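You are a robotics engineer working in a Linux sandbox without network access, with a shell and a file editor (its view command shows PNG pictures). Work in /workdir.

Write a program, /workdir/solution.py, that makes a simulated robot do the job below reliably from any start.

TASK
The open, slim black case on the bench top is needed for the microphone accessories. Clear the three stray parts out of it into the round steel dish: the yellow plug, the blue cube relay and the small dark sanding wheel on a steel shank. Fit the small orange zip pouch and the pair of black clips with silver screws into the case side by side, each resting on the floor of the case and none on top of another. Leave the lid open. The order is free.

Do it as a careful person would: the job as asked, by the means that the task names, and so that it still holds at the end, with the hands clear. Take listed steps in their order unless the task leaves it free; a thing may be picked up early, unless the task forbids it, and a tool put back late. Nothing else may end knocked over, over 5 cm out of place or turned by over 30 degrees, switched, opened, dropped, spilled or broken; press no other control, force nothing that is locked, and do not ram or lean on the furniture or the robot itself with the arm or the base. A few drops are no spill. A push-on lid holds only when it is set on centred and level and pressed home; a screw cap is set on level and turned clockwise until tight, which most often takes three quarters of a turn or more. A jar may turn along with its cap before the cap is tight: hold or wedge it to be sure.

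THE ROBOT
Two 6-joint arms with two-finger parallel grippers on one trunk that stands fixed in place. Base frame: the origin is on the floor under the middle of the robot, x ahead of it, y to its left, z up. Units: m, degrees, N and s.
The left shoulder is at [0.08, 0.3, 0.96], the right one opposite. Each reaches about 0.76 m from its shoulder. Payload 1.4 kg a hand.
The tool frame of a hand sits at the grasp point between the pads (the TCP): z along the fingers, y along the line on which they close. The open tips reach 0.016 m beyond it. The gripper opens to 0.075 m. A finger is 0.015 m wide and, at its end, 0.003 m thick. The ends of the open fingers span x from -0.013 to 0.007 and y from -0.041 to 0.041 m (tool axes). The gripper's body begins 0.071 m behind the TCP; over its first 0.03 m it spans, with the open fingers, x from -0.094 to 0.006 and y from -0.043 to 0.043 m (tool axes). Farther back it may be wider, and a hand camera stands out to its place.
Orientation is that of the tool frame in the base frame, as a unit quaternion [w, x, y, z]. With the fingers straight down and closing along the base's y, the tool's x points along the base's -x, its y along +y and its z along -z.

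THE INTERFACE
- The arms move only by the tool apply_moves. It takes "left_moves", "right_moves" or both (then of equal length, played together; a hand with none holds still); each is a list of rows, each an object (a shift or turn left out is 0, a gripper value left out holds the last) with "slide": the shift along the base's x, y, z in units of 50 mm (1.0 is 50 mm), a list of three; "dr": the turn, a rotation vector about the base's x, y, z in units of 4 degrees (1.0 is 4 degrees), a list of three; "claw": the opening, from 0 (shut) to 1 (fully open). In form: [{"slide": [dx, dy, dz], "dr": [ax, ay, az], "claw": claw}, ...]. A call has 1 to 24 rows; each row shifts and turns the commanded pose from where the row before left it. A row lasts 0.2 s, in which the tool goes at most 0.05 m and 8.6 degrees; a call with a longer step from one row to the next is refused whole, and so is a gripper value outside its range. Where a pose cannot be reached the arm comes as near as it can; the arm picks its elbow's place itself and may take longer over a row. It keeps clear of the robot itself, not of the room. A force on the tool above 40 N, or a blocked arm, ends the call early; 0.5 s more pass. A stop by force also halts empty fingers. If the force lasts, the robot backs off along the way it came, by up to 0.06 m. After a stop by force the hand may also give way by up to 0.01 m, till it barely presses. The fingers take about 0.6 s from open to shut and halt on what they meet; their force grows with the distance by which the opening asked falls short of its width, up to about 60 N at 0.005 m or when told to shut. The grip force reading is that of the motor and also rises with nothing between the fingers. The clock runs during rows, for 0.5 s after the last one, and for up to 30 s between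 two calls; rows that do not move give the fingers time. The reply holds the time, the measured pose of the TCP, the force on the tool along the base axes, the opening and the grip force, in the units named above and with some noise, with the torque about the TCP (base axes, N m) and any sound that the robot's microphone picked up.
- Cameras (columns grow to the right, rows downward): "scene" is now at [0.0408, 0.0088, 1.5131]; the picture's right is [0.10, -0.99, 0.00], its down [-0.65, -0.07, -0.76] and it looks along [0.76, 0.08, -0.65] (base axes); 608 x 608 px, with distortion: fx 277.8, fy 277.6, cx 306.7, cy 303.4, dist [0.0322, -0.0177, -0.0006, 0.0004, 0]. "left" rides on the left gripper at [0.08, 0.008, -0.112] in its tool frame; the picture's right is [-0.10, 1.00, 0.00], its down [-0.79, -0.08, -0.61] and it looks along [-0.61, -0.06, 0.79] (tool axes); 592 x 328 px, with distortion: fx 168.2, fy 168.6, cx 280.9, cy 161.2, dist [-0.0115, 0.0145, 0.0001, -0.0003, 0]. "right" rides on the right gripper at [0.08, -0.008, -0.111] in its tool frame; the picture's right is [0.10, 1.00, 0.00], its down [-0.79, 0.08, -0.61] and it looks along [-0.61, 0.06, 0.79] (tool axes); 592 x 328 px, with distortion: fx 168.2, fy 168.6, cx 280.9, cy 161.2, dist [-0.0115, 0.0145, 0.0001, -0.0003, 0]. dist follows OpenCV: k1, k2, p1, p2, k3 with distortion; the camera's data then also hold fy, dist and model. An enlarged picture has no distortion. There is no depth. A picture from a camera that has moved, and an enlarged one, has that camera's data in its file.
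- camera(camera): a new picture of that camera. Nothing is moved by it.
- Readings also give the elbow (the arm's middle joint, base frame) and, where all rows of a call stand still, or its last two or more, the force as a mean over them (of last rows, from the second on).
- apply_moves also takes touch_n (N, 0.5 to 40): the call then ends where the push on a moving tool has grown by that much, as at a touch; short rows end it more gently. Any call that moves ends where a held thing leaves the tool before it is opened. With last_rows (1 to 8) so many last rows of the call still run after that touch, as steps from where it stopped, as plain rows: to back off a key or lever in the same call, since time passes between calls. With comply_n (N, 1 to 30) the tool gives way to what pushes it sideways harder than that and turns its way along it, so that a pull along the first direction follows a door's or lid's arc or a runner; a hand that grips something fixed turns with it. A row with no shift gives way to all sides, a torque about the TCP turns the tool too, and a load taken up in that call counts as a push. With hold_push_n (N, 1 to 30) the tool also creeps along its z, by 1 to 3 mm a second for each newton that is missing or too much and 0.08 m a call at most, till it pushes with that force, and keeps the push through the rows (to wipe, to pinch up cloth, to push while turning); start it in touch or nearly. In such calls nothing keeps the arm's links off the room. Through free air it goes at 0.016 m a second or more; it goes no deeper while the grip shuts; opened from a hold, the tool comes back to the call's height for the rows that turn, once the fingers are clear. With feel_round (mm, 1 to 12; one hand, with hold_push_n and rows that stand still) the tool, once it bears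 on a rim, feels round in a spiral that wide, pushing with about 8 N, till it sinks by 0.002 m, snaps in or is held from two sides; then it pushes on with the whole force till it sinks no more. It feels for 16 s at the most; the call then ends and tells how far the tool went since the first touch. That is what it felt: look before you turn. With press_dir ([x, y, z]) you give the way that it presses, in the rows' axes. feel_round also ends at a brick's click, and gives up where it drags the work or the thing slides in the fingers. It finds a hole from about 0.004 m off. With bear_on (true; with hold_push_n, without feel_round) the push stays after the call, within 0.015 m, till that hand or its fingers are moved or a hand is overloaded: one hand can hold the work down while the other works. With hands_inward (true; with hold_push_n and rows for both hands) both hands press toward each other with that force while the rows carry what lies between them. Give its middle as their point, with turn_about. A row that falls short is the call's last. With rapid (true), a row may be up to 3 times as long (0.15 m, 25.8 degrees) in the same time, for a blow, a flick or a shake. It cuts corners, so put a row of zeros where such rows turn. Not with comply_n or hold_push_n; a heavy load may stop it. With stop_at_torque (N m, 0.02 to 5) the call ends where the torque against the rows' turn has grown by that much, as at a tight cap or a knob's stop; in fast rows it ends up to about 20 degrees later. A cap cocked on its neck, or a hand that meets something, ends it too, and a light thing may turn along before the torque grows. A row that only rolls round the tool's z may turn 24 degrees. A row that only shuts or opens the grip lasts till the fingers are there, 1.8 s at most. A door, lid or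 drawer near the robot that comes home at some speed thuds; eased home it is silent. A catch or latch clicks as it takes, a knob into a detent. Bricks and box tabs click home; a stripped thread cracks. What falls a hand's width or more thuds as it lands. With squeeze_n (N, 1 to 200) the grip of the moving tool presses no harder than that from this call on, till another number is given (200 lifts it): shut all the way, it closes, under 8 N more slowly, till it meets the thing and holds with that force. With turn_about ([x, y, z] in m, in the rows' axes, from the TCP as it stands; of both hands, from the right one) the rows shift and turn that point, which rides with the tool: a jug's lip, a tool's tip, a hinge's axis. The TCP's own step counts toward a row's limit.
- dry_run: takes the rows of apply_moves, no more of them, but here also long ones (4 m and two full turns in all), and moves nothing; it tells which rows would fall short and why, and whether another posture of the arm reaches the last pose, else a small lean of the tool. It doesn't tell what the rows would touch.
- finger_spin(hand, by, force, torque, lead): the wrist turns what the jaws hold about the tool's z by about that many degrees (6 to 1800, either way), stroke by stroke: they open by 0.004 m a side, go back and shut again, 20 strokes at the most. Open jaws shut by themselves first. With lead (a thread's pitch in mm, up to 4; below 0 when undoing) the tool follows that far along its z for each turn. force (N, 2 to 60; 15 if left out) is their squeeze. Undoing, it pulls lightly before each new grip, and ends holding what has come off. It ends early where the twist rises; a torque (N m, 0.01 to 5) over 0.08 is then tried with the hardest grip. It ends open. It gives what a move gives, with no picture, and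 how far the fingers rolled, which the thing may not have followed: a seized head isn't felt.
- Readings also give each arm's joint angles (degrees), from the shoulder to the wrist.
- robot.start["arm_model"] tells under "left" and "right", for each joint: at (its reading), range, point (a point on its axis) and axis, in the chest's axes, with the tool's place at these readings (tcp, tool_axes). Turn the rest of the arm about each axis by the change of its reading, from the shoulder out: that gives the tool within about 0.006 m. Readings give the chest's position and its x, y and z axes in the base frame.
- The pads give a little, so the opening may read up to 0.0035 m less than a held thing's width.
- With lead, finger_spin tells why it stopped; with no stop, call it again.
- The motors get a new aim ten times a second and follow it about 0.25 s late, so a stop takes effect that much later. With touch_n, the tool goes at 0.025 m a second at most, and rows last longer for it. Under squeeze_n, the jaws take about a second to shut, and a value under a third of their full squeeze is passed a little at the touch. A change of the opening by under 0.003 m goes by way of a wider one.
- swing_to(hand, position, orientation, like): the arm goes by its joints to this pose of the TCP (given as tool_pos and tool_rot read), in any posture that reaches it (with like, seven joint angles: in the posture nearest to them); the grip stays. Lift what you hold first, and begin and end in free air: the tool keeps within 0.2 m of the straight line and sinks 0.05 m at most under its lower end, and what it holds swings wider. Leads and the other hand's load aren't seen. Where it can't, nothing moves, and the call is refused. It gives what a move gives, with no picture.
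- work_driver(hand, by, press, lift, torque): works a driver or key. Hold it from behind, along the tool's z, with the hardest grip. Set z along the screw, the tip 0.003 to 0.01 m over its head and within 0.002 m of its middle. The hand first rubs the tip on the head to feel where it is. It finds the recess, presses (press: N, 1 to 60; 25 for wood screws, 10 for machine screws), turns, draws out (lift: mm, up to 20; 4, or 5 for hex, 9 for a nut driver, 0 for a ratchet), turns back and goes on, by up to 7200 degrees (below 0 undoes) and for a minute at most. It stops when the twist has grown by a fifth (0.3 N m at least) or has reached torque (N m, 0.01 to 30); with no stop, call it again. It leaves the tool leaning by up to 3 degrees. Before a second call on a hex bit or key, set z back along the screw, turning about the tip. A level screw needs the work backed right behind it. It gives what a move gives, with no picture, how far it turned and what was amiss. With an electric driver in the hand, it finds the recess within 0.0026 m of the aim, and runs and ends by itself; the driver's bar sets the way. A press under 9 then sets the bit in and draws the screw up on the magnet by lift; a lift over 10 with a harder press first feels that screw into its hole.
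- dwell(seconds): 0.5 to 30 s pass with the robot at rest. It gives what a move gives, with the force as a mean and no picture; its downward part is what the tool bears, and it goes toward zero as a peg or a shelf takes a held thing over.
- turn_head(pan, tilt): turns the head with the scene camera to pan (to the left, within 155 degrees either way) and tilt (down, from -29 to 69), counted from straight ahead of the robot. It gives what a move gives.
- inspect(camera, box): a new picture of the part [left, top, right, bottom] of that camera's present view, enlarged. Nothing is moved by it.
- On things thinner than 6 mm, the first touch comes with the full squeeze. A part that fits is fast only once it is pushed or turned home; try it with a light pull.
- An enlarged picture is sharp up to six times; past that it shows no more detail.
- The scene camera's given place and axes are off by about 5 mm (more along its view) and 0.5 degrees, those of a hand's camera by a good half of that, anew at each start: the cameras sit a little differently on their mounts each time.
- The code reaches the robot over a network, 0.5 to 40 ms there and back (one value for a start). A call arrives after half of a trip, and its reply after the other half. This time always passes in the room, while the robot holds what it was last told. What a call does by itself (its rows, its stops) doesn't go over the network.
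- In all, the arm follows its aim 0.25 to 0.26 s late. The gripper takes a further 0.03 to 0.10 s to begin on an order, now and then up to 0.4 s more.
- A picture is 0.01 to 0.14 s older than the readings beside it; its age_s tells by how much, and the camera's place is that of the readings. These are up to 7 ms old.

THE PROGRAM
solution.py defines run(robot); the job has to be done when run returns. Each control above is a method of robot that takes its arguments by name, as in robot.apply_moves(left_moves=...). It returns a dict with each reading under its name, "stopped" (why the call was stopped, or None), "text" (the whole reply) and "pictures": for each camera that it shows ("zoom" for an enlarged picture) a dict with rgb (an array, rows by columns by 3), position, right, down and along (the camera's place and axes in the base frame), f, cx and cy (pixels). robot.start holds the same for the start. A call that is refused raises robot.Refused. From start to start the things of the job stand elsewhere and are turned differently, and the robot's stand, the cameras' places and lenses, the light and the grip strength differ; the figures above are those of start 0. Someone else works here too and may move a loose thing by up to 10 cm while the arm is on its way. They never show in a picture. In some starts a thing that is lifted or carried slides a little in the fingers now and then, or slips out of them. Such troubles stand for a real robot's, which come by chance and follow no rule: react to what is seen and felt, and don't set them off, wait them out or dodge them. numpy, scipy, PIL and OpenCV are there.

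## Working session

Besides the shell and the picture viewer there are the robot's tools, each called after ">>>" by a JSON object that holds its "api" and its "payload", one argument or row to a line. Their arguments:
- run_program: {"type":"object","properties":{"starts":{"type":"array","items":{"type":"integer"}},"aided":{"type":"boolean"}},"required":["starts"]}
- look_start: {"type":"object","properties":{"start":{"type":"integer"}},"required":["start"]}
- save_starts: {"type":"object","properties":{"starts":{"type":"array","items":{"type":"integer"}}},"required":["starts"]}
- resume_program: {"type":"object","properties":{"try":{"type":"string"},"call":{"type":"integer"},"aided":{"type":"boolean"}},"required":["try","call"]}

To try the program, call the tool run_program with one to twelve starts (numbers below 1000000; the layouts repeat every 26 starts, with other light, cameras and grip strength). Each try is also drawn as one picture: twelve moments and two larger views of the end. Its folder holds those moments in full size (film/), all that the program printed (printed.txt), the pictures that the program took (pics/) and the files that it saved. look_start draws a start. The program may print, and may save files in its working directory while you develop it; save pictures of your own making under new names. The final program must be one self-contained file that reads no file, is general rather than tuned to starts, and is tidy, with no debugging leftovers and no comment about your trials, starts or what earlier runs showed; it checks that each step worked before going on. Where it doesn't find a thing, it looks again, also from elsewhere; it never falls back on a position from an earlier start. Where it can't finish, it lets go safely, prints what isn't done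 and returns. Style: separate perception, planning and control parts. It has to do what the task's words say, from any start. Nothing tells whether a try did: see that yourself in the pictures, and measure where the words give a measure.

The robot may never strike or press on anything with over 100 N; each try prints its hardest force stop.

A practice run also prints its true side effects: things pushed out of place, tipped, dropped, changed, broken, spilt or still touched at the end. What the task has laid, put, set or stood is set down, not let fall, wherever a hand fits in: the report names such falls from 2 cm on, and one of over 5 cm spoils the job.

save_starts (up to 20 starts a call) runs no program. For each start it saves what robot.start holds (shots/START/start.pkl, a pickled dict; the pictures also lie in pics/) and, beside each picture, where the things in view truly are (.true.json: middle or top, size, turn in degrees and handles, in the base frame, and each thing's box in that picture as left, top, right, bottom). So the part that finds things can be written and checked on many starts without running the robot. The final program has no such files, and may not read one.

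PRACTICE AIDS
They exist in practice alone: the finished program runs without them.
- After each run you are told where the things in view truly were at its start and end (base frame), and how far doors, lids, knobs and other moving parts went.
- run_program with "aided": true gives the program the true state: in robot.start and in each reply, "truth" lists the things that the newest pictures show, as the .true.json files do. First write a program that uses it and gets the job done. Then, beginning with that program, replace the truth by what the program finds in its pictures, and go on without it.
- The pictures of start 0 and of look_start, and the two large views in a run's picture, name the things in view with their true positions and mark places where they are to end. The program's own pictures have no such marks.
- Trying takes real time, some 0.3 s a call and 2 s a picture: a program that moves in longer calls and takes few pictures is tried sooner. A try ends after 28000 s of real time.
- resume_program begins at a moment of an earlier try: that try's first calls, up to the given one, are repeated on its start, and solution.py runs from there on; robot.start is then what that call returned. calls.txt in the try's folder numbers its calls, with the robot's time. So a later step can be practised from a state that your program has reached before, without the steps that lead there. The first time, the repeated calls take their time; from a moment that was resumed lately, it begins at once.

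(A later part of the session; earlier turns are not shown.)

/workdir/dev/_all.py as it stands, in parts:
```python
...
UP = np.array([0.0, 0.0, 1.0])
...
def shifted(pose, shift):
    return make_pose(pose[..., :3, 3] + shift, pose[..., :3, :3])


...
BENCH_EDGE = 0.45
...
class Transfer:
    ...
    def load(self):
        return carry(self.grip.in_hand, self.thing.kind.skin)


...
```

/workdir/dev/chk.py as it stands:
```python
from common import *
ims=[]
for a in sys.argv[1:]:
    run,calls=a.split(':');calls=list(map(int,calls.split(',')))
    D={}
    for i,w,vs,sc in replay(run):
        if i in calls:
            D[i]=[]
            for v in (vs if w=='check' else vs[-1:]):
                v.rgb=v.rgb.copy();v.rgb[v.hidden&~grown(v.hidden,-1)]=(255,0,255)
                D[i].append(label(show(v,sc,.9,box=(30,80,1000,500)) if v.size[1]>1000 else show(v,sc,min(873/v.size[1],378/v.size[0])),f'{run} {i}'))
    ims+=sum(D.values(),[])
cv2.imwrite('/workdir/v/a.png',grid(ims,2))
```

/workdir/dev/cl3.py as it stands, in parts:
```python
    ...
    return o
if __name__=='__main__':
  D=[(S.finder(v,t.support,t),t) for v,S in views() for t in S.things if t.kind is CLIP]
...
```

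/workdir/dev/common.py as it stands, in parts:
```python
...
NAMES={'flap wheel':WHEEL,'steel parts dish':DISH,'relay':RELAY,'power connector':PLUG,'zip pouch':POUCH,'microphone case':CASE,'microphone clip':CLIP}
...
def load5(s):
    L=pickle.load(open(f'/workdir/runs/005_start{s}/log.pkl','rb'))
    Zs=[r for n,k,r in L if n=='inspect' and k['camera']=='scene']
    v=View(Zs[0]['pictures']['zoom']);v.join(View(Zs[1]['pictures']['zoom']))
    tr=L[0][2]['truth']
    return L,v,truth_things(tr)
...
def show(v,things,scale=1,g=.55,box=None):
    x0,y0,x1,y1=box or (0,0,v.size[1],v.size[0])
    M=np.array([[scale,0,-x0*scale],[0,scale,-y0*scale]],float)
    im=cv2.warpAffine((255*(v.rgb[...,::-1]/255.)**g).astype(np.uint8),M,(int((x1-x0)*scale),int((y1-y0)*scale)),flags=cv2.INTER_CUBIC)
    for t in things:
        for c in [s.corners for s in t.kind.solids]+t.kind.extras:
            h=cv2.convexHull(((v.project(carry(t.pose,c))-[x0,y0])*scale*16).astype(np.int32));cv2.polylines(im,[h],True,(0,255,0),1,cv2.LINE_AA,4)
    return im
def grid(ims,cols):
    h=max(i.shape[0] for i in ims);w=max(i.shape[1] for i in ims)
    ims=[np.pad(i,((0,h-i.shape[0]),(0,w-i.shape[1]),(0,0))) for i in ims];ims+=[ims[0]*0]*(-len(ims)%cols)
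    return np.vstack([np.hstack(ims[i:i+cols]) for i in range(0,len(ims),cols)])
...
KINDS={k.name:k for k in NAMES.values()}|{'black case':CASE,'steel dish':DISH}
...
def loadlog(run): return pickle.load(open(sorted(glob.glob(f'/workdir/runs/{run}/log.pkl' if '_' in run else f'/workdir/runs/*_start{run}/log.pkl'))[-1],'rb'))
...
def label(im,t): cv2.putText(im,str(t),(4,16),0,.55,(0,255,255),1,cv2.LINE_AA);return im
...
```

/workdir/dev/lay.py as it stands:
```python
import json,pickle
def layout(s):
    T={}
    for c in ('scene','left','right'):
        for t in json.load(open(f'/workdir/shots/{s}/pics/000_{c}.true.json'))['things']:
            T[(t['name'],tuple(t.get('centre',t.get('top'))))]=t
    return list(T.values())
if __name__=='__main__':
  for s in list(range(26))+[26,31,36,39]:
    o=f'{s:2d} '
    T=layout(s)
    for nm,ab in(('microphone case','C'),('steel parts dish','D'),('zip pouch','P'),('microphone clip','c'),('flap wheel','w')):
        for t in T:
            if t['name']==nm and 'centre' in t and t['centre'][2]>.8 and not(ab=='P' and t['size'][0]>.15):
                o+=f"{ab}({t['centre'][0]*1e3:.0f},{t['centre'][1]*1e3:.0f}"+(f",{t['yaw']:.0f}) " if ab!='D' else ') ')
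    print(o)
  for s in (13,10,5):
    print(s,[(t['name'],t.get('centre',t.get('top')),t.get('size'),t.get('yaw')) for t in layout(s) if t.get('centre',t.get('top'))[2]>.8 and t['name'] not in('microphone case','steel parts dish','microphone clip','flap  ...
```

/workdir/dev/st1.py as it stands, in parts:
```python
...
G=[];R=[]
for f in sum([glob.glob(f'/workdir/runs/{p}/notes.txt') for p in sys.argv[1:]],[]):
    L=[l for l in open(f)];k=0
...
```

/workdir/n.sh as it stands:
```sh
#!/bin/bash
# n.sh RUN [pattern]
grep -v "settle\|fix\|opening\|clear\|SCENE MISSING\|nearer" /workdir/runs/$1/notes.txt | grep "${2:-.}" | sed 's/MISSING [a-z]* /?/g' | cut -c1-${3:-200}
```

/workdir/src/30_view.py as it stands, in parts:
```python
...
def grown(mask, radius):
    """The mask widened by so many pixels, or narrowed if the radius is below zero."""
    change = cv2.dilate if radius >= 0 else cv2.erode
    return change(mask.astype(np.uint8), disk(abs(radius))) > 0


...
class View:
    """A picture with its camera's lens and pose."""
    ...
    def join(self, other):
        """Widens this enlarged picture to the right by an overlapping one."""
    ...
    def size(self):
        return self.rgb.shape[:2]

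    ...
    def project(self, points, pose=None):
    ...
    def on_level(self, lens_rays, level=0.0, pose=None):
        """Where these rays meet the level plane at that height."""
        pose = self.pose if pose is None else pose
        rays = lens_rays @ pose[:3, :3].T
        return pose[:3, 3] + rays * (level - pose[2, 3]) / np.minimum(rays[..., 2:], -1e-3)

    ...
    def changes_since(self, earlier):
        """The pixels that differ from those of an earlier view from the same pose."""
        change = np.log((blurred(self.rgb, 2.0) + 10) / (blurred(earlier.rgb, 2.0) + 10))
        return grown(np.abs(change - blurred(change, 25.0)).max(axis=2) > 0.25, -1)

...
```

```bash
cd /workdir; cp final_a.py solution.py; for d in runs/018*; do echo == $d; ./n.sh $(basename $d) "SETB\|STOP\|RESY\|LOOK\|cpu\|FALL\|DROP\|DISH" 120 | head -60; done
```

```text
== runs/018_start1059
[15] DISH [0.3 0.  0.3] [568.1 -75.7   0. ] 0.5372755324312679
[15] DISH [ 0.3 -0.1  0.3] [567.8 -76.1   0. ] 0.5798408675300258
[127] STOP [20.6  2.9] None None
[183] cpu 89 wall 521 MB 522
== runs/018_start12
[37] DROP blue relay [623.3 166.   29. ]
[44] LOOK 0.59 [660.4 165.7 223.8]
[48] LOOK 0.18 [ 597.6 -104.4  148.8]
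[51] LOOK 0.11 [715.7 253.1 217.8]
[96] DROP yellow plug [634.3 163.8  29. ]
[189] DROP sanding wheel [574.3 -77.8  29. ]
[197] LOOK 0.59 [685.1 195.7 224.2]
[201] LOOK 0.09 [622.7 328.  110.2]
[205] LOOK 0.2 [ 627.4 -145.6  184.7]
[207] FALLEN sanding wheel 0.15 [458.6 158.4  20. ] [ 0.1 -0.8  0.6]
[218] SETBACK the fingers have missed the sanding wheel
[224] LOOK 1.0 [463.1 123.  143.8]
[228] LOOK 1.0 [559.9 166.7 123.7]
[231] LOOK 1.0 [506.1 133.8 132.7]
[243] SETBACK the fingers have missed the sanding wheel
[249] LOOK 0.59 [679.4 339.7 148.2]
[252] LOOK 0.27 [569.  -57.  134.3]
[255] LOOK 0.12 [638.5 278.7 104.1]
[257] FALLEN sanding wheel 0.23 [458.1 159.2  22. ] [-0.1 -0.6  0.8]
[266] SETBACK the fingers have missed the sanding wheel
[272] LOOK 1.0 [512.4 110.5 183.5]
[284] SETBACK the fingers have missed the sanding wheel
[290] LOOK 1.0 [542.4 178.3 155.3]
[305] SETBACK the fingers have missed the sanding wheel
[312] LOOK 1.0 [564.7 165.6 127.3]
[315] LOOK 1.0 [466.2 104.  100.2]
[319] LOOK 1.0 [536.5 217.3 193.7]
[326] SETBACK the sanding wheel is not to be seen
[330] LOOK 1.0 [559.1 189.6 171.4]
[333] LOOK 1.0 [495.5 221.2 120.2]
[348] SETBACK the fingers have missed the sanding wheel
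[365] SETBACK the fingers have missed the sanding wheel
[372] LOOK 1.0 [457.3 104.6 102.6]
[389] SETBACK the fingers have missed the sanding wheel
[396] LOOK 1.0 [504.3 108.  173.3]
[399] LOOK 1.0 [466.  100.4 130. ]
[409] SETBACK the sanding wheel is not to be seen
[414] LOOK 1.0 [522.2 199.9 162.1]
[417] LOOK 1.0 [523.6 103.9 166.5]
[430] SETBACK the fingers have missed the sanding wheel
[436] LOOK 1.0 [551.7 230.  133.8]
[439] LOOK 1.0 [579.5 138.1 154.6]
[443] LOOK 1.0 [450.1 115.4 134. ]
[450] SETBACK the sanding wheel is not to be seen
[454] LOOK 1.0 [533.5 217.6 186.5]
[457] LOOK 0.96 [537.4 240.3 145.6]
[468] SETBACK the fingers have missed the sanding wheel
[474] LOOK 1.0 [459.7  62.8 103.4]
[477] LOOK 1.0 [562.8 133.6 148.7]
[480] LOOK 1.0 [506.3 110.  157.5]
[495] DROP orange pouch [595.4 231.5  29. ]
[501] LOOK 0.71 [548.8 200.9 125.8]
[505] LOOK 0.7 [406.1 140.1 126.3]
[508] LOOK 0.5 [671.2 274.1 215. ]
[510] FALLEN orange pouch 0.36 [565.1 234.   48. ] [ 0.2 -0.2  1. ]
[515] SETBACK the orange pouch has moved
[519] LOOK 1.0 [468.3 234.  136.8]
[526] SETBACK the sanding wheel is not to be seen
[530] LOOK 1.0 [504.7 227.1 138.7]
[540] SETBACK the fingers have missed the sanding wheel
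== runs/018_start16
[27] SETBACK the blue relay has moved
[44] DROP blue relay [652.3 100.9  29. ]
[89] DROP yellow plug [553.5  -4.1  29. ]
[176] DROP sanding wheel [581.7 -85.2  29. ]
[182] LOOK 0.58 [580.8 233.8 181.2]
[185] LOOK 0.23 [659.1 167.3 235.6]
[189] LOOK 0.3 [663.5 127.  192.1]
[207] DROP orange pouch [583.4 250.7  29. ]
[252] DROP black clip [617.  276.8  29. ]
[258] LOOK 0.55 [657.8 300.  168.9]
[274] DROP black clip [603.8 123.7  29. ]
[280] LOOK 0.45 [601.  205.3 188.8]
[283] LOOK 0.25 [661.1 -70.7 172. ]
[287] LOOK 0.25 [672.1 155.5 167.4]
[289] FALLEN black clip 0.06 [438.5  89.5  20. ] [0.3 0.9 0.2]
[295] SETBACK the black clip is not to be seen
[300] LOOK 0.45 [570.6 231.2 156.1]
[303] LOOK 0.25 [627.9 -37.1 132.9]
[306] LOOK 0.25 [631.2 120.1 272.4]
[308] FALLEN black clip 0.01 [443.1  74.3  22. ] [ 0.3 -0.3 -0.9]
[321] SETBACK the fingers have missed the black clip
[328] LOOK 0.62 [582.  191.9 207.8]
[332] LOOK 0.56 [633.9 -41.9 237. ]
[336] LOOK 0.25 [653.1 134.4 260.1]
[338] FALLEN black clip 0.01 [445.6  86.6  16. ] [-0.3  0.1 -0.9]
[344] SETBACK the black clip is not to be seen
[349] LOOK 0.46 [649.1 184.3 142.5]
[352] LOOK 0.46 [663.9 253.8 170.9]
[367] SETBACK the fingers have missed the black clip
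[375] LOOK 1.0 [729.1 211.9 189.7]
[383] SETBACK the black clip is not to be seen
[388] LOOK 1.0 [610.7 253.1 133.5]
[402] SETBACK the fingers have missed the black clip
[409] LOOK 1.0 [660.7 220.8 155.9]
[417] SETBACK the black clip is not to be seen
[422] LOOK 1.0 [671.3 278.1 175.3]
[434] SETBACK the fingers have missed the black clip
[441] LOOK 0.98 [652.6 253.  152.7]
[449] SETBACK the black clip is not to be seen
[455] LOOK 0.81 [734.3 218.7 176.3]
[467] SETBACK the fingers have missed the black clip
[475] LOOK 1.0 [729.6 244.  228.6]
[490] SETBACK the fingers have missed the black clip
[497] LOOK 1.0 [636.3 244.1 113.6]
[509] SETBACK the fingers have missed the black clip
[516] LOOK 1.0 [616.7 253.5 123.2]
[523] SETBACK the black clip is not to be seen
[528] LOOK 0.99 [656.2 405.5 184.6]
[542] SETBACK the fingers have missed the black clip
[549] LOOK 1.0 [603.8 253.9 167.9]
[557] SETBACK the black clip is not to be seen
[562] LOOK 1.0 [666.4 255.5 111.2]
[573] SETBACK the fingers have missed the black clip
[581] LOOK 1.0 [705.1 209.3 159. ]
[588] SETBACK the black clip is not to be seen
[592] LOOK 1.0 [654.9 231.4 148.6]
[622] SETBACK the black clip is not to be seen
[663] SETBACK the fingers do not get to the black clip
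[697] cpu 692 wall 2638 MB 787
== runs/018_start22
[36] DROP blue relay [596.1 148.5  29. ]
[47] SETBACK the blue relay has moved
[92] DROP yellow plug [550.1  13.4  29. ]
[113] DROP sanding wheel [606.8 153.2  29. ]
[158] DROP orange pouch [578.5 288.1  29. ]
[164] LOOK 0.77 [670.4 330.9 197.6]
[167] LOOK 0.29 [662.8 292.1 115.3]
[171] LOOK 0.6 [577.6 278.  154.9]
[179] SETBACK the orange pouch is not to be seen
[183] LOOK 0.88 [637.7 247.6 173.9]
[225] DROP black clip [602.5 169.7  29. ]
[231] LOOK 0.55 [665.6 344.1 126.2]
[234] LOOK 0.36 [490.5 -40.4 262.8]
[237] LOOK 0.44 [526.3 230.9 111.6]
[266] LOOK 1.0 [589.3 106.9 136.9]
[269] LOOK 1.0 [680.4 132.6 133.4]
[273] LOOK 1.0 [653.5 254.8 142.9]
[290] DROP black clip [607.9 344.4  29. ]
[296] LOOK 0.82 [578.5 154.1 100.1]
[299] LOOK 0.81 [655.2 105.  185.7]
[302] LOOK 0.88 [553.  146.7 107.2]
[317] SETBACK the fingers have missed the black clip
[323] LOOK 0.96 [615.4 289.2 151.5]
[327] LOOK 1.0 [660.1 155.7 115.3]
[331] LOOK 0.98 [672.7 279.3 154.5]
[346] STOP [20.8  4.2] None None
[346] SETBACK the fingers have missed the black clip
[370] STOP [20.3  2.5] None None
[371] SETBACK the black clip does not get down
[378] SETBACK the black clip does not get down
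[423] SETBACK the black clip is not to be seen
[435] STOP [26.4  3.1] None None
[435] SETBACK the fingers do not get to the black clip
[452] SETBACK the fingers have missed the black clip
[466] STOP [29.9  3.9] None None
[466] SETBACK the fingers do not get to the black clip
[467] STOP [3.1 1.9] None ke that pose from this posture; short by 0.005 m and 0.0 deg
[469] RESYNC [ 1.4  2.5 -9.1  0.7 -0.2 -0.1]
[479] STOP [26.1  4. ] None None
[479] SETBACK the fingers do not get to the black clip
[491] SETBACK the black clip is not to be seen
[513] STOP [22.6  3.3] None None
[514] SETBACK the black clip does not get down
[520] STOP [25.6  4.6] None None
[521] SETBACK the black clip does not get down
[549] SETBACK the fingers have missed the black clip
[574] SETBACK the black clip does not get down
[590] LOOK 1.0 [660.7 199.2 132.2]
[622] cpu 568 wall 2151 MB 745
== runs/018_start3
[27] SETBACK the blue relay has moved
[43] DROP blue relay [571.9  37.5  29. ]
[62] DROP yellow plug [557.1  56.4  29. ]
[80] DROP sanding wheel [531.5 137.8  29. ]
[122] DROP orange pouch [591.6 250.6  29. ]
[128] LOOK 0.2 [640.9 454.3 151.7]
[132] LOOK 0.33 [555.5 -22.9 122.1]
[135] LOOK 0.12 [607.4 223.6 117.3]
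[137] FALLEN orange pouch 0.34 [579.4 253.3  32. ] [-0.1 -0.1  1. ]
[142] SETBACK the orange pouch has moved
[158] DROP black clip [580.2 201.4  29. ]
[176] DROP black clip [608.4 275.   29. ]
[182] LOOK 0.33 [614.1 321.7 137.3]
[185] LOOK 0.2 [561.1 -63.2 126.4]
[188] LOOK 0.12 [623.2 190.5 138.7]
[190] FALLEN black clip 0.08 [439.8 157.5  24. ] [0.3 0.4 0.9]
[220] LOOK 0.27 [550.9 -22.6 166.3]
[223] LOOK 0.27 [642.  306.8 161.6]
[226] LOOK 0.25 [612.8 138.6 252.6]
[270] LOOK 1.0 [609.9 334.3 135.9]
[299] LOOK 0.99 [679.3 273.5 110.5]
[302] cpu 260 wall 1084 MB 644
== runs/018_start36
[53] SETBACK the black clip has moved
[139] SETBACK the fingers have missed the blue relay
[245] STOP [20.8  2.9] None None
[396] LOOK 0.76 [649.5 261.9 177.9]
[400] LOOK 0.98 [611.2 145.8 195.9]
[447] LOOK 0.77 [661.4 278.4 203.9]
[451] LOOK 0.83 [566.7  34.6 199.6]
[455] cpu 500 wall 1759 MB 640
```

```bash
cd /workdir/dev; cat > lost0.py <<'EOF'
from common import *
import glob
for d in sorted(glob.glob('/workdir/runs/01[38]_*')):
    run=d.split('/')[-1];N=open(d+'/notes.txt').read().split('\n')
    drops=[(int(l[1:l.index(']')]),' '.join(l.split()[2:4])) for l in N if ' DROP ' in l]
    if not drops: continue
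    L=loadlog(run);i=-1;zs=[];ev=[]
    for n,k,r in L:
        if n!='keep':
            i+=1
            if n=='inspect' and k['camera']=='scene': zs.append(r)
            elif n=='inspect': pic=('zoom',r)
            elif n=='camera': pic=(k['camera'],r)
        elif k[0]=='head': ev.append((i,'head',zs[-2:],k))
        elif k[0]=='hand': ev.append((i,'hand',pic,k))
        else: ev.append((i,k[0],None,k))
    lift=float([l for l in N if 'LIFT' in l][0].split()[-1])/1e3
    sc=[j for j,e in enumerate(ev) if e[1]=='scene']
    for at,name in drops:
        a=[j for j in sc if ev[j][0]>at][:2];b=[j for j in sc if ev[j][0]<at][-2:]
        head=ev[a[0]-1];prev=ev[b[0]-1];hands=[e for e in ev[a[0]:a[1]] if e[1]=='hand']
        tr=[t for r in head[2]+[e[2][1] for e in hands] for t in r.get('truth',[]) if NAMES.get(t['name']) is KINDS[name] and t['centre'][2]>.8]
        tr=list({tuple(t['centre']):(t['centre'],t['yaw'],t.get('tilt')) for t in tr}.values())
        D=dict(name=name,lift=lift,head=[r['pictures']['zoom'] for r in head[2]],prev=[r['pictures']['zoom'] for r in prev[2]],before=ev[b[1]][3][1:],first=ev[a[0]][3][1:],after=ev[a[1]][3][1:],hands=[(e[2][0],e[2][1]['pictures'][e[2][0]],e[3][1],e[3][2]) for e in hands],truth=tr)
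        pickle.dump(D,open(f'sc/lost_{run}_{at}.pkl','wb'))
        f=[x for x in D['after'] if x[0]==name][-1:]
        print(run,at,name,len(hands)//2,tr,[((x[1][:3,3]*1e3).round().tolist(),x[2],round(float(x[3]),2)) for x in f] if len(D['after'])==len(D['before']) else 'MISSING')
EOF
timeout 200 python3 lost0.py; awk -F'[][]' '$2>=385' ../runs/018_start36/notes.txt | grep -v "fix\|settle\|opening" | cut -c1-190
```

```text
013_start16 37 blue relay 3 [([0.602, 0.141, 0.884], -99.0, 90)] MISSING
013_start16 102 yellow plug 0 [([0.629, -0.083, 0.861], 143.0, 180)] MISSING
013_start16 151 sanding wheel 0 [([0.672, 0.141, 0.864], -39.0, 22)] [([674.0, 141.0, 24.0], 'case', 0.41)]
013_start16 200 orange pouch 0 [([0.57, 0.307, 0.86], 72.0, 90)] [([571.0, 307.0, 20.0], 'bench', 0.47)]
013_start16 219 orange pouch 0 [([0.639, 0.142, 0.874], -83.0, 90)] [([651.0, 143.0, 25.0], 'case', 0.74)]
013_start16 238 black clip 0 [([0.57, 0.065, 0.853], 65.0, 0), ([0.51, 0.216, 0.853], -91.0, 0)] [([573.0, 65.0, 13.0], 'bench', 0.65)]
013_start16 258 black clip 0 [([0.57, 0.065, 0.853], 65.0, 0), ([0.647, 0.245, 0.867], 4.0, 0)] [([650.0, 245.0, 27.0], 'case', 0.35)]
013_start16 277 black clip 0 [([0.567, 0.166, 0.853], 146.0, 0), ([0.647, 0.245, 0.867], 4.0, 0)] [([569.0, 166.0, 13.0], 'bench', 0.63)]
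013_start22 37 blue relay 1 [([0.627, 0.205, 0.868], -85.0, 90)] [([622.0, 207.0, 27.0], 'case', 0.46)]
013_start22 115 sanding wheel 0 [([0.523, 0.146, 0.85], -27.0, 68)] [([520.0, 147.0, 10.0], 'bench', 0.59)]
013_start22 160 yellow plug 0 [([0.534, 0.032, 0.867], -172.0, 90)] [([530.0, 33.0, 30.0], 'dish', 0.4)]
013_start22 182 orange pouch 3 [([0.608, 0.265, 0.881], 112.0, 0), ([0.79, 0.58, 0.866], -88.0, 0)] MISSING
013_start22 207 black clip 3 [([0.699, 0.219, 0.867], -93.0, 176), ([0.54, 0.266, 0.853], -34.0, 0)] [([536.0, 268.0, 13.0], 'bench', 0.69)]
013_start22 284 black clip 3 [([0.701, 0.221, 0.867], -91.0, 176), ([0.641, 0.343, 0.867], -3.0, 90)] MISSING
013_start22 316 black clip 3 [([0.699, 0.222, 0.867], -99.0, 180), ([0.657, 0.259, 0.885], 1.0, 100)] MISSING
013_start3 37 blue relay 0 [([0.534, 0.1, 0.853], 36.0, 180)] [([539.0, 101.0, 13.0], 'bench', 0.76)]
013_start3 115 sanding wheel 0 [([0.535, 0.036, 0.864], 158.0, 22)] [([538.0, 37.0, 27.0], 'dish', 0.35)]
013_start3 136 yellow plug 0 [([0.551, 0.128, 0.847], -131.0, 0)] [([554.0, 126.0, 7.0], 'bench', 0.52)]
013_start3 178 orange pouch 3 [([0.586, 0.324, 0.876], -151.0, 30), ([0.79, 0.58, 0.866], -88.0, 0)] [([554.0, 304.0, 52.0], 'rim', 0.4)]
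013_start3 345 black clip 3 [([0.505, 0.164, 0.853], -57.0, 0), ([0.532, 0.262, 0.853], 122.0, 90)] [([537.0, 263.0, 18.0], 'rim', 0.25)]
013_start3 373 black clip 3 [([0.532, 0.264, 0.853], 122.0, 90)] [([679.0, 355.0, 26.0], 'case', 0.3)]
013_start3 405 black clip 3 [([0.472, 0.201, 0.853], 39.0, 0)] [([744.0, 474.0, 22.0], 'rim', 0.29)]
018_start12 37 blue relay 3 [([0.626, 0.169, 0.873], -99.0, 46)] [([633.0, 176.0, 27.0], 'case', 0.3)]
018_start12 96 yellow plug 0 [([0.574, 0.088, 0.847], 147.0, 180)] [([579.0, 93.0, 7.0], 'bench', 0.66)]
018_start12 189 sanding wheel 3 [([0.587, -0.062, 0.891], -17.0, 90)] [([459.0, 158.0, 20.0], 'rim', 0.15)]
018_start12 495 orange pouch 3 [([0.58, 0.233, 0.872], -32.0, 24), ([0.79, 0.58, 0.866], -88.0, 0)] [([565.0, 234.0, 48.0], 'rim', 0.36)]
018_start12 590 black clip 3 [([0.54, 0.335, 0.853], 131.0, 90), ([0.468, 0.233, 0.853], -88.0, 0)] MISSING
018_start16 44 blue relay 0 [([0.69, 0.109, 0.868], 47.0, 90)] [([691.0, 108.0, 27.0], 'case', 0.69)]
018_start16 89 yellow plug 0 [([0.553, 0.012, 0.853], -54.0, 90)] [([553.0, 11.0, 13.0], 'bench', 0.57)]
018_start16 176 sanding wheel 3 [([0.613, -0.077, 0.864], -178.0, 22)] [([609.0, -77.0, 27.0], 'dish', 0.31)]
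018_start16 207 orange pouch 0 [] [([542.0, 251.0, 11.0], 'bench', 0.69)]
018_start16 252 black clip 1 [([0.492, 0.097, 0.853], 60.0, 0), ([0.665, 0.282, 0.867], 166.0, 176)] [([663.0, 280.0, 26.0], 'case', 0.47)]
018_start16 274 black clip 3 [([0.629, 0.09, 0.877], 172.0, 20), ([0.665, 0.282, 0.867], 166.0, 176)] MISSING
018_start22 36 blue relay 0 [([0.476, 0.138, 0.854], -3.0, 90)] [([474.0, 140.0, 13.0], 'bench', 0.45)]
018_start22 92 yellow plug 0 [([0.562, 0.015, 0.861], -175.0, 0)] [([558.0, 17.0, 24.0], 'dish', 0.6)]
018_start22 113 sanding wheel 0 [([0.645, 0.162, 0.864], -134.0, 22)] [([642.0, 165.0, 24.0], 'case', 0.44)]
018_start22 158 orange pouch 3 [([0.575, 0.283, 0.867], 103.0, 41), ([0.79, 0.58, 0.866], -88.0, 0)] [([577.0, 281.0, 20.0], 'bench', 0.3)]
018_start22 225 black clip 3 [([0.644, 0.208, 0.884], 50.0, 90), ([0.532, 0.266, 0.853], -38.0, 0)] [([658.0, 190.0, 27.0], 'case', 0.32)]
018_start22 290 black clip 3 [([0.644, 0.208, 0.884], 50.0, 90), ([0.649, 0.354, 0.867], 5.0, 176)] [([663.0, 144.0, 26.0], 'case', 0.26)]
018_start3 43 blue relay 0 [([0.497, -0.016, 0.868], -12.0, 90)] [([501.0, -14.0, 30.0], 'dish', 0.47)]
018_start3 62 yellow plug 0 [([0.543, -0.004, 0.861], 96.0, 180)] [([547.0, -3.0, 24.0], 'dish', 0.63)]
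018_start3 80 sanding wheel 0 [([0.56, 0.1, 0.85], 168.0, 158)] [([565.0, 101.0, 10.0], 'bench', 0.6)]
018_start3 122 orange pouch 3 [([0.575, 0.253, 0.873], 128.0, 28), ([0.79, 0.58, 0.866], -88.0, 0)] [([579.0, 253.0, 32.0], 'rim', 0.34)]
018_start3 158 black clip 0 [([0.506, 0.184, 0.853], -45.0, 0), ([0.55, 0.131, 0.853], -109.0, 0)] [([555.0, 132.0, 13.0], 'bench', 0.68)]
018_start3 176 black clip 3 [([0.63, 0.285, 0.876], 7.0, 17), ([0.55, 0.131, 0.853], -109.0, 0)] MISSING
[394]    clear case 0.49 0.49 bench [ 2.9 -2.4]
[394]    clear orange pouch None 0.12 bench [-64.7 272.2]
[394]    clear black clip None 0.09 bench [202.1 244.8]
[394]    clear black clip None 0.09 bench [209.6 201.8]
[394] SCENE case:b(608,202,97)0.49 pouch:c(614,137,90)0.00 clip:c(602,217,14)0.00 clip:c(594,260,-162)0.00
[396] LOOK 0.76 [649.5 261.9 177.9]
[398]    clear orange pouch None 0.0 bench [-613.8 -136.7]
[398]    clear black clip 0.29 0.32 case [23.1 14.3]
[398]    clear black clip 0.22 0.34 case [-32.2  -5.1]
[400] LOOK 0.98 [611.2 145.8 195.9]
[402]    clear orange pouch 0.85 0.86 case [-1.9  3.1]
[402] SCENE pouch:c(612,140,91)0.86 clip:c(602,214,41)0.29 clip:c(562,255,13)0.34
[402]    nearer inf 25 [(5.1), (5.1), (5.2), (5.2)]
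[402] PLAN case>bench(574,202) l 1.7+1.7 [b10 t31 w26|b10 t31]
[424]    clear case 0.49 0.49 bench [0.  1.1]
[424]    clear orange pouch 0.64 0.64 case [4.6 1.7]
[424]    clear black clip 0.4 0.55 case [-3.3  1.3]
[424]    clear black clip 0.33 0.57 case [ 4.3 32.9]
[424] SCENE case:b(572,197,171)0.49 pouch:c(637,186,164)0.64 clip:c(556,196,88)0.55 clip:c(513,202,-89)0.57
[424] PLAN case>bench(613,210) l 1.9+3.3 [b10 t31 w26|b10 t31]
[445]    clear case 0.54 0.54 bench [-1.  -0.6]
[445]    clear orange pouch None 0.11 bench [-62.2 273.4]
[445]    clear black clip None 0.11 dish [  18.3 -275.1]
[445]    clear black clip None 0.11 dish [  25.1 -318. ]
[445] SCENE case:b(604,202,97)0.54 pouch:c(611,135,90)0.00 clip:c(599,217,14)0.00 clip:c(592,260,-163)0.00
[447] LOOK 0.77 [661.4 278.4 203.9]
[449]    clear orange pouch None 0.05 bench [233.5  80. ]
[449]    clear black clip 0.45 0.46 case [0.1 2.5]
[449]    clear black clip 0.22 0.37 case [-27.   -8.6]
[451] LOOK 0.83 [566.7  34.6 199.6]
[453]    clear orange pouch 0.83 0.83 case [0.3 4.6]
[453] SCENE pouch:c(612,140,91)0.83 clip:c(599,219,17)0.46 clip:c(565,251,29)0.37
[455] cpu 500 wall 1759 MB 640
```

```bash
cd /workdir/dev; timeout 100 python3 chk.py 018_start36:398,402,449,453; cat > lost.py <<'EOF'
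from common import *
def load_lost(key):
    D=pickle.load(open(f'/workdir/dev/sc/lost_{key}.pkl','rb'))
    def head(z):
        v=View(z[0]);v.join(View(z[1]));v.pose=shifted(v.pose,D['lift']*UP);v.hidden=v.on_level(v.all_rays)[...,0]<BENCH_EDGE;return v
    hs=[]
    for w,pic,P,h in D['hands']:
        v=View(pic);v.pose=P;v.hidden=np.unpackbits(h)[:v.size[0]*v.size[1]].reshape(v.size)>0;hs.append(v)
    D['view'],D['pview'],D['wide'],D['close']=head(D['head']),head(D['prev']),hs[::2],hs[1::2];return D
HARD='013_start16_37 013_start22_182 013_start22_207 013_start22_284 013_start22_316 013_start3_178 013_start3_345 018_start12_37 018_start12_189 018_start12_495 018_start12_590 018_start16_274 018_start22_158 018_start22_225 018_start22_290 018_start3_122 018_start3_176 013_start16_219'.split()
if __name__=='__main__':
    ims=[]
    for key in HARD:
        D=load_lost(key);v=D['view'];ch=v.changes_since(D['pview']);v.rgb=v.rgb.copy();v.rgb[grown(ch,1)&~ch]=(255,0,255)
        c=v.project(np.array([.59,.14,.02]))
        ims.append(label(show(v,[],.8,box=(c[0]-330,c[1]-110,c[0]+330,c[1]+130)),key+D['name']))
    cv2.imwrite('/workdir/v/b.png',grid(ims,3))
EOF
timeout 100 python3 lost.py
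```

```text
(no output)
```

View /workdir/v/a.png

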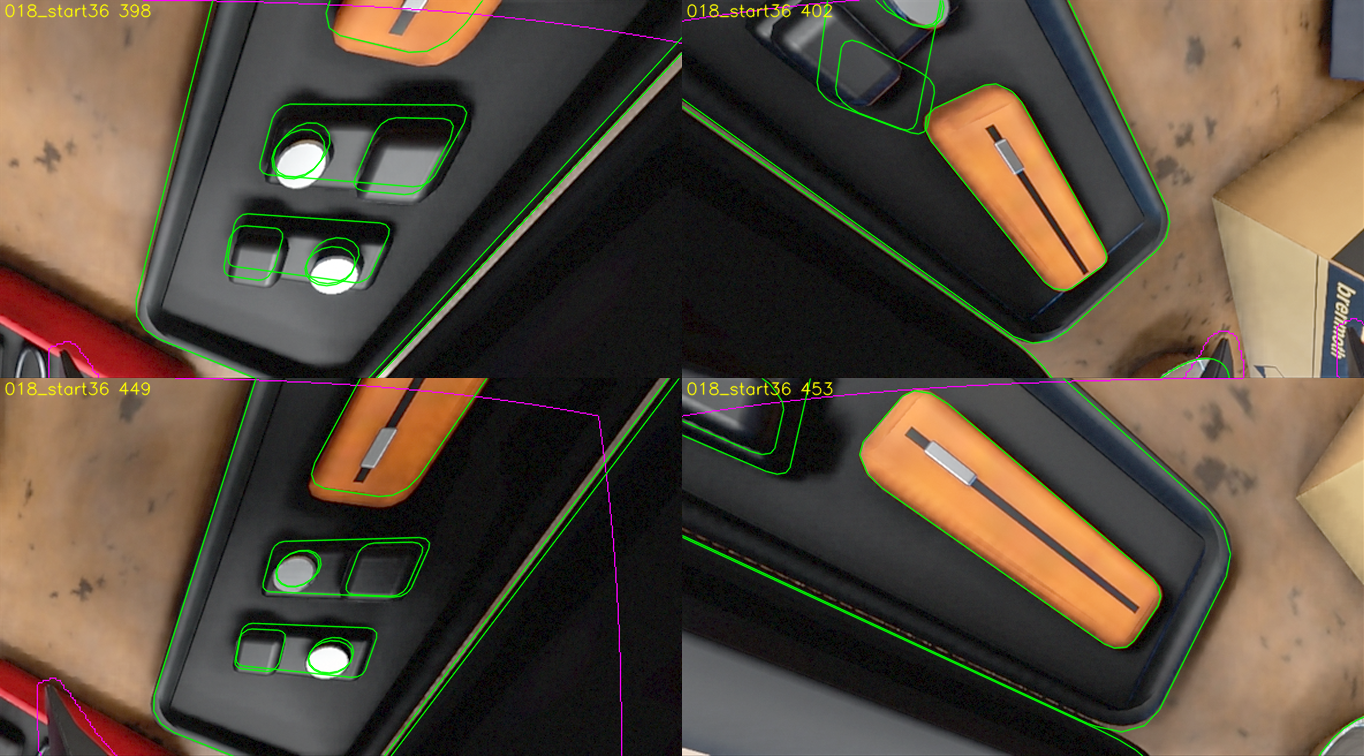

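View /workdir/v/b.png

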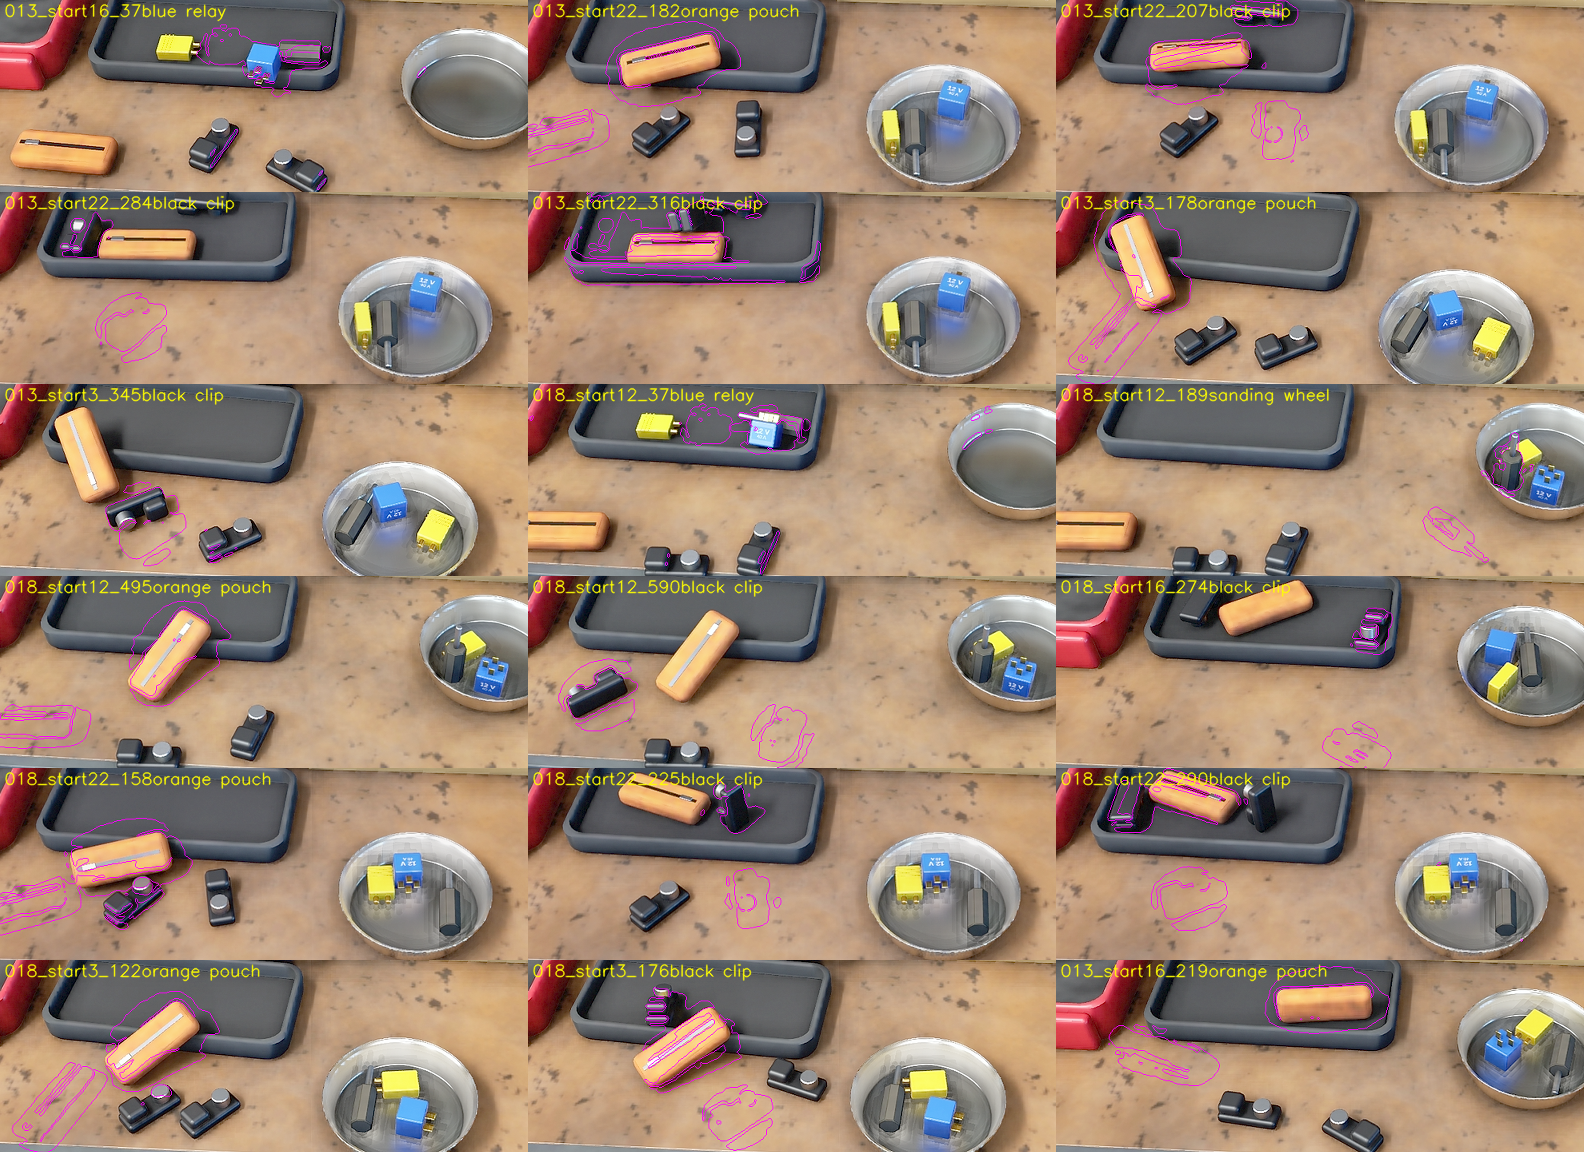

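```bash
cd /workdir && ls -la . src dev | head -120 && wc -l src/*.py && cmp final_a.py solution.py && echo same
```

```text
.:
total 968
drwxr-xr-x  9 agent agent   4096 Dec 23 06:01 .
drwxr-xr-x 22 root  root    4096 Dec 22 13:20 ..
-rw-r--r--  1 agent agent 690844 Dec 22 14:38 a.png
-rw-r--r--  1 agent agent    390 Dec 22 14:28 build.py
drwxr-xr-x  3 agent agent   4096 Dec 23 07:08 dev
-rw-r--r--  1 agent agent 115750 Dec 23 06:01 final_a.py
-rw-r--r--  1 agent agent    636 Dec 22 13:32 mont.py
-rwxr-xr-x  1 agent agent    740 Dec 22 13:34 mt.py
-rwxr-xr-x  1 agent agent    188 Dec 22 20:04 n.sh
drwxr-xr-x  2 agent agent   4096 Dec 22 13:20 pics
drwxr-xr-x 67 agent agent   4096 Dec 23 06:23 runs
drwxr-xr-x 42 agent agent   4096 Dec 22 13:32 shots
-rw-r--r--  1 agent agent 115750 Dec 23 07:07 solution.py
drwxr-xr-x  2 agent agent   4096 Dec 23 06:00 src
drwxr-xr-x  3 agent agent   4096 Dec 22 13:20 start0
-rw-r--r--  1 agent agent    729 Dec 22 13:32 tab.py
drwxr-xr-x  2 agent agent   4096 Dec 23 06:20 v

dev:
total 624
drwxr-xr-x 3 agent agent   4096 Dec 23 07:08 .
drwxr-xr-x 9 agent agent   4096 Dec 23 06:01 ..
-rw-r--r-- 1 agent agent 119981 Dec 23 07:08 _all.py
-rw-r--r-- 1 agent agent    415 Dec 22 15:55 case1.py
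-rw-r--r-- 1 agent agent    530 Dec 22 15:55 case2.py
-rw-r--r-- 1 agent agent    562 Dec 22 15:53 chk.py
-rw-r--r-- 1 agent agent    666 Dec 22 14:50 chk2.py
-rw-r--r-- 1 agent agent    634 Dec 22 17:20 cl1.py
-rw-r--r-- 1 agent agent    787 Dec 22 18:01 cl2.py
-rw-r--r-- 1 agent agent   1513 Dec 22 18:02 cl3.py
-rw-r--r-- 1 agent agent   4769 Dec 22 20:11 common.py
-rw-r--r-- 1 agent agent    708 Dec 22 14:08 crop1.py
-rw-r--r-- 1 agent agent   1453 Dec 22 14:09 det1.py
-rw-r--r-- 1 agent agent    876 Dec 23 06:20 drop.py
-rw-r--r-- 1 agent agent   4100 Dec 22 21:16 e.py
-rw-r--r-- 1 agent agent    284 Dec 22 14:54 ed.py
-rw-r--r-- 1 agent agent   3083 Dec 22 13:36 ex2.py
-rw-r--r-- 1 agent agent   1866 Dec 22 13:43 ex3.py
-rw-r--r-- 1 agent agent   2037 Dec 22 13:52 ex4.py
-rw-r--r-- 1 agent agent   3665 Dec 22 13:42 feas.py
-rw-r--r-- 1 agent agent   2028 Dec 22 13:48 fitcam.py
-rw-r--r-- 1 agent agent   2785 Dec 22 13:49 fitshape.py
-rw-r--r-- 1 agent agent    539 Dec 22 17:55 fp.py
-rw-r--r-- 1 agent agent    382 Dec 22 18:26 fp2.py
-rw-r--r-- 1 agent agent    879 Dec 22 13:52 fric.py
-rw-r--r-- 1 agent agent    722 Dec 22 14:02 fz.py
-rw-r--r-- 1 agent agent   1514 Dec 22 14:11 fz2.py
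-rw-r--r-- 1 agent agent    537 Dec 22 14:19 fz3.py
-rw-r--r-- 1 agent agent   2399 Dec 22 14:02 gp1.py
-rw-r--r-- 1 agent agent   1210 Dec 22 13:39 grip.py
-rw-r--r-- 1 agent agent   1266 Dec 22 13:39 grip2.py
-rw-r--r-- 1 agent agent   2419 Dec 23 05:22 hook.py
-rw-r--r-- 1 agent agent   1631 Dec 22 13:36 kin0.py
-rw-r--r-- 1 agent agent   1034 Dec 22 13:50 lay.py
-rw-r--r-- 1 agent agent   1510 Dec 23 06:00 lint.py
-rw-r--r-- 1 agent agent 247851 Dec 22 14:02 loc.pkl
-rw-r--r-- 1 agent agent    795 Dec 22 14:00 loc1.py
-rw-r--r-- 1 agent agent   1178 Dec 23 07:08 lost.py
-rw-r--r-- 1 agent agent   1807 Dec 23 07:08 lost0.py
-rw-r--r-- 1 agent agent    818 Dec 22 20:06 mc1.py
-rw-r--r-- 1 agent agent    873 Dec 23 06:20 mix.py
-rwxr-xr-x 1 agent agent    209 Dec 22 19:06 par.sh
-rw-r--r-- 1 agent agent   1005 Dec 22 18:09 plan1.py
-rw-r--r-- 1 agent agent    956 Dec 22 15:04 plan2.py
-rw-r--r-- 1 agent agent   6571 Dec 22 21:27 plan_all.txt
-rw-r--r-- 1 agent agent    421 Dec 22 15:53 q1.py
-rw-r--r-- 1 agent agent    857 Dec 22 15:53 q2.py
-rw-r--r-- 1 agent agent    824 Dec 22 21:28 q3.py
-rw-r--r-- 1 agent agent   1589 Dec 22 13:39 reg0.py
-rw-r--r-- 1 agent agent   3901 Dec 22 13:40 reg1.py
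drwxr-xr-x 2 agent agent   4096 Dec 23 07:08 sc
-rw-r--r-- 1 agent agent   1340 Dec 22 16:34 sc1.py
-rw-r--r-- 1 agent agent    939 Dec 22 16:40 sc2.py
-rw-r--r-- 1 agent agent    322 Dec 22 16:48 sc3.py
-rw-r--r-- 1 agent agent    925 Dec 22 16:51 sc4.py
-rw-r--r-- 1 agent agent    433 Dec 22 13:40 shape0.py
-rw-r--r-- 1 agent agent    753 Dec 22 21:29 st1.py
-rw-r--r-- 1 agent agent    655 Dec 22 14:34 surv1.py
-rw-r--r-- 1 agent agent    321 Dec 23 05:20 t.py
-rw-r--r-- 1 agent agent   2066 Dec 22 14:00 truecam.pkl
-rw-r--r-- 1 agent agent    655 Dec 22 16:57 w1.py
-rw-r--r-- 1 agent agent    901 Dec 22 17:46 w2.py
-rw-r--r-- 1 agent agent    540 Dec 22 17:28 w3.py
-rw-r--r-- 1 agent agent    662 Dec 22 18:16 w4.py

src:
total 148
drwxr-xr-x 2 agent agent  4096 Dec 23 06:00 .
drwxr-xr-x 9 agent agent  4096 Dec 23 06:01 ..
-rw-r--r-- 1 agent agent  4311 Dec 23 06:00 10_base.py
-rw-r--r-- 1 agent agent 10198 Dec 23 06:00 20_shapes.py
-rw-r--r-- 1 agent agent  5110 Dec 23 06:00 25_arm.py
-rw-r--r-- 1 agent agent  9035 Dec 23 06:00 30_view.py
-rw-r--r-- 1 agent agent  7422 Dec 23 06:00 40_find.py
-rw-r--r-- 1 agent agent 13229 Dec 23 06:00 45_scene.py
-rw-r--r-- 1 agent agent  7407 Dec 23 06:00 50_locate.py
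-rw-r--r-- 1 agent agent  7668 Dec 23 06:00 60_room.py
-rw-r--r-- 1 agent agent 16079 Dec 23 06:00 70_plan.py
-rw-r--r-- 1 agent agent 13598 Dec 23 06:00 75_steps.py
-rw-r--r-- 1 agent agent 10091 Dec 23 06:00 80_control.py
-rw-r--r-- 1 agent agent 13414 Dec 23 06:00 90_job.py
   118 src/10_base.py
   218 src/20_shapes.py
    99 src/25_arm.py
   193 src/30_view.py
   134 src/40_find.py
   250 src/45_scene.py
   158 src/50_locate.py
   149 src/60_room.py
   320 src/70_plan.py
   260 src/75_steps.py
   201 src/80_control.py
   298 src/90_job.py
  2398 total
same
```

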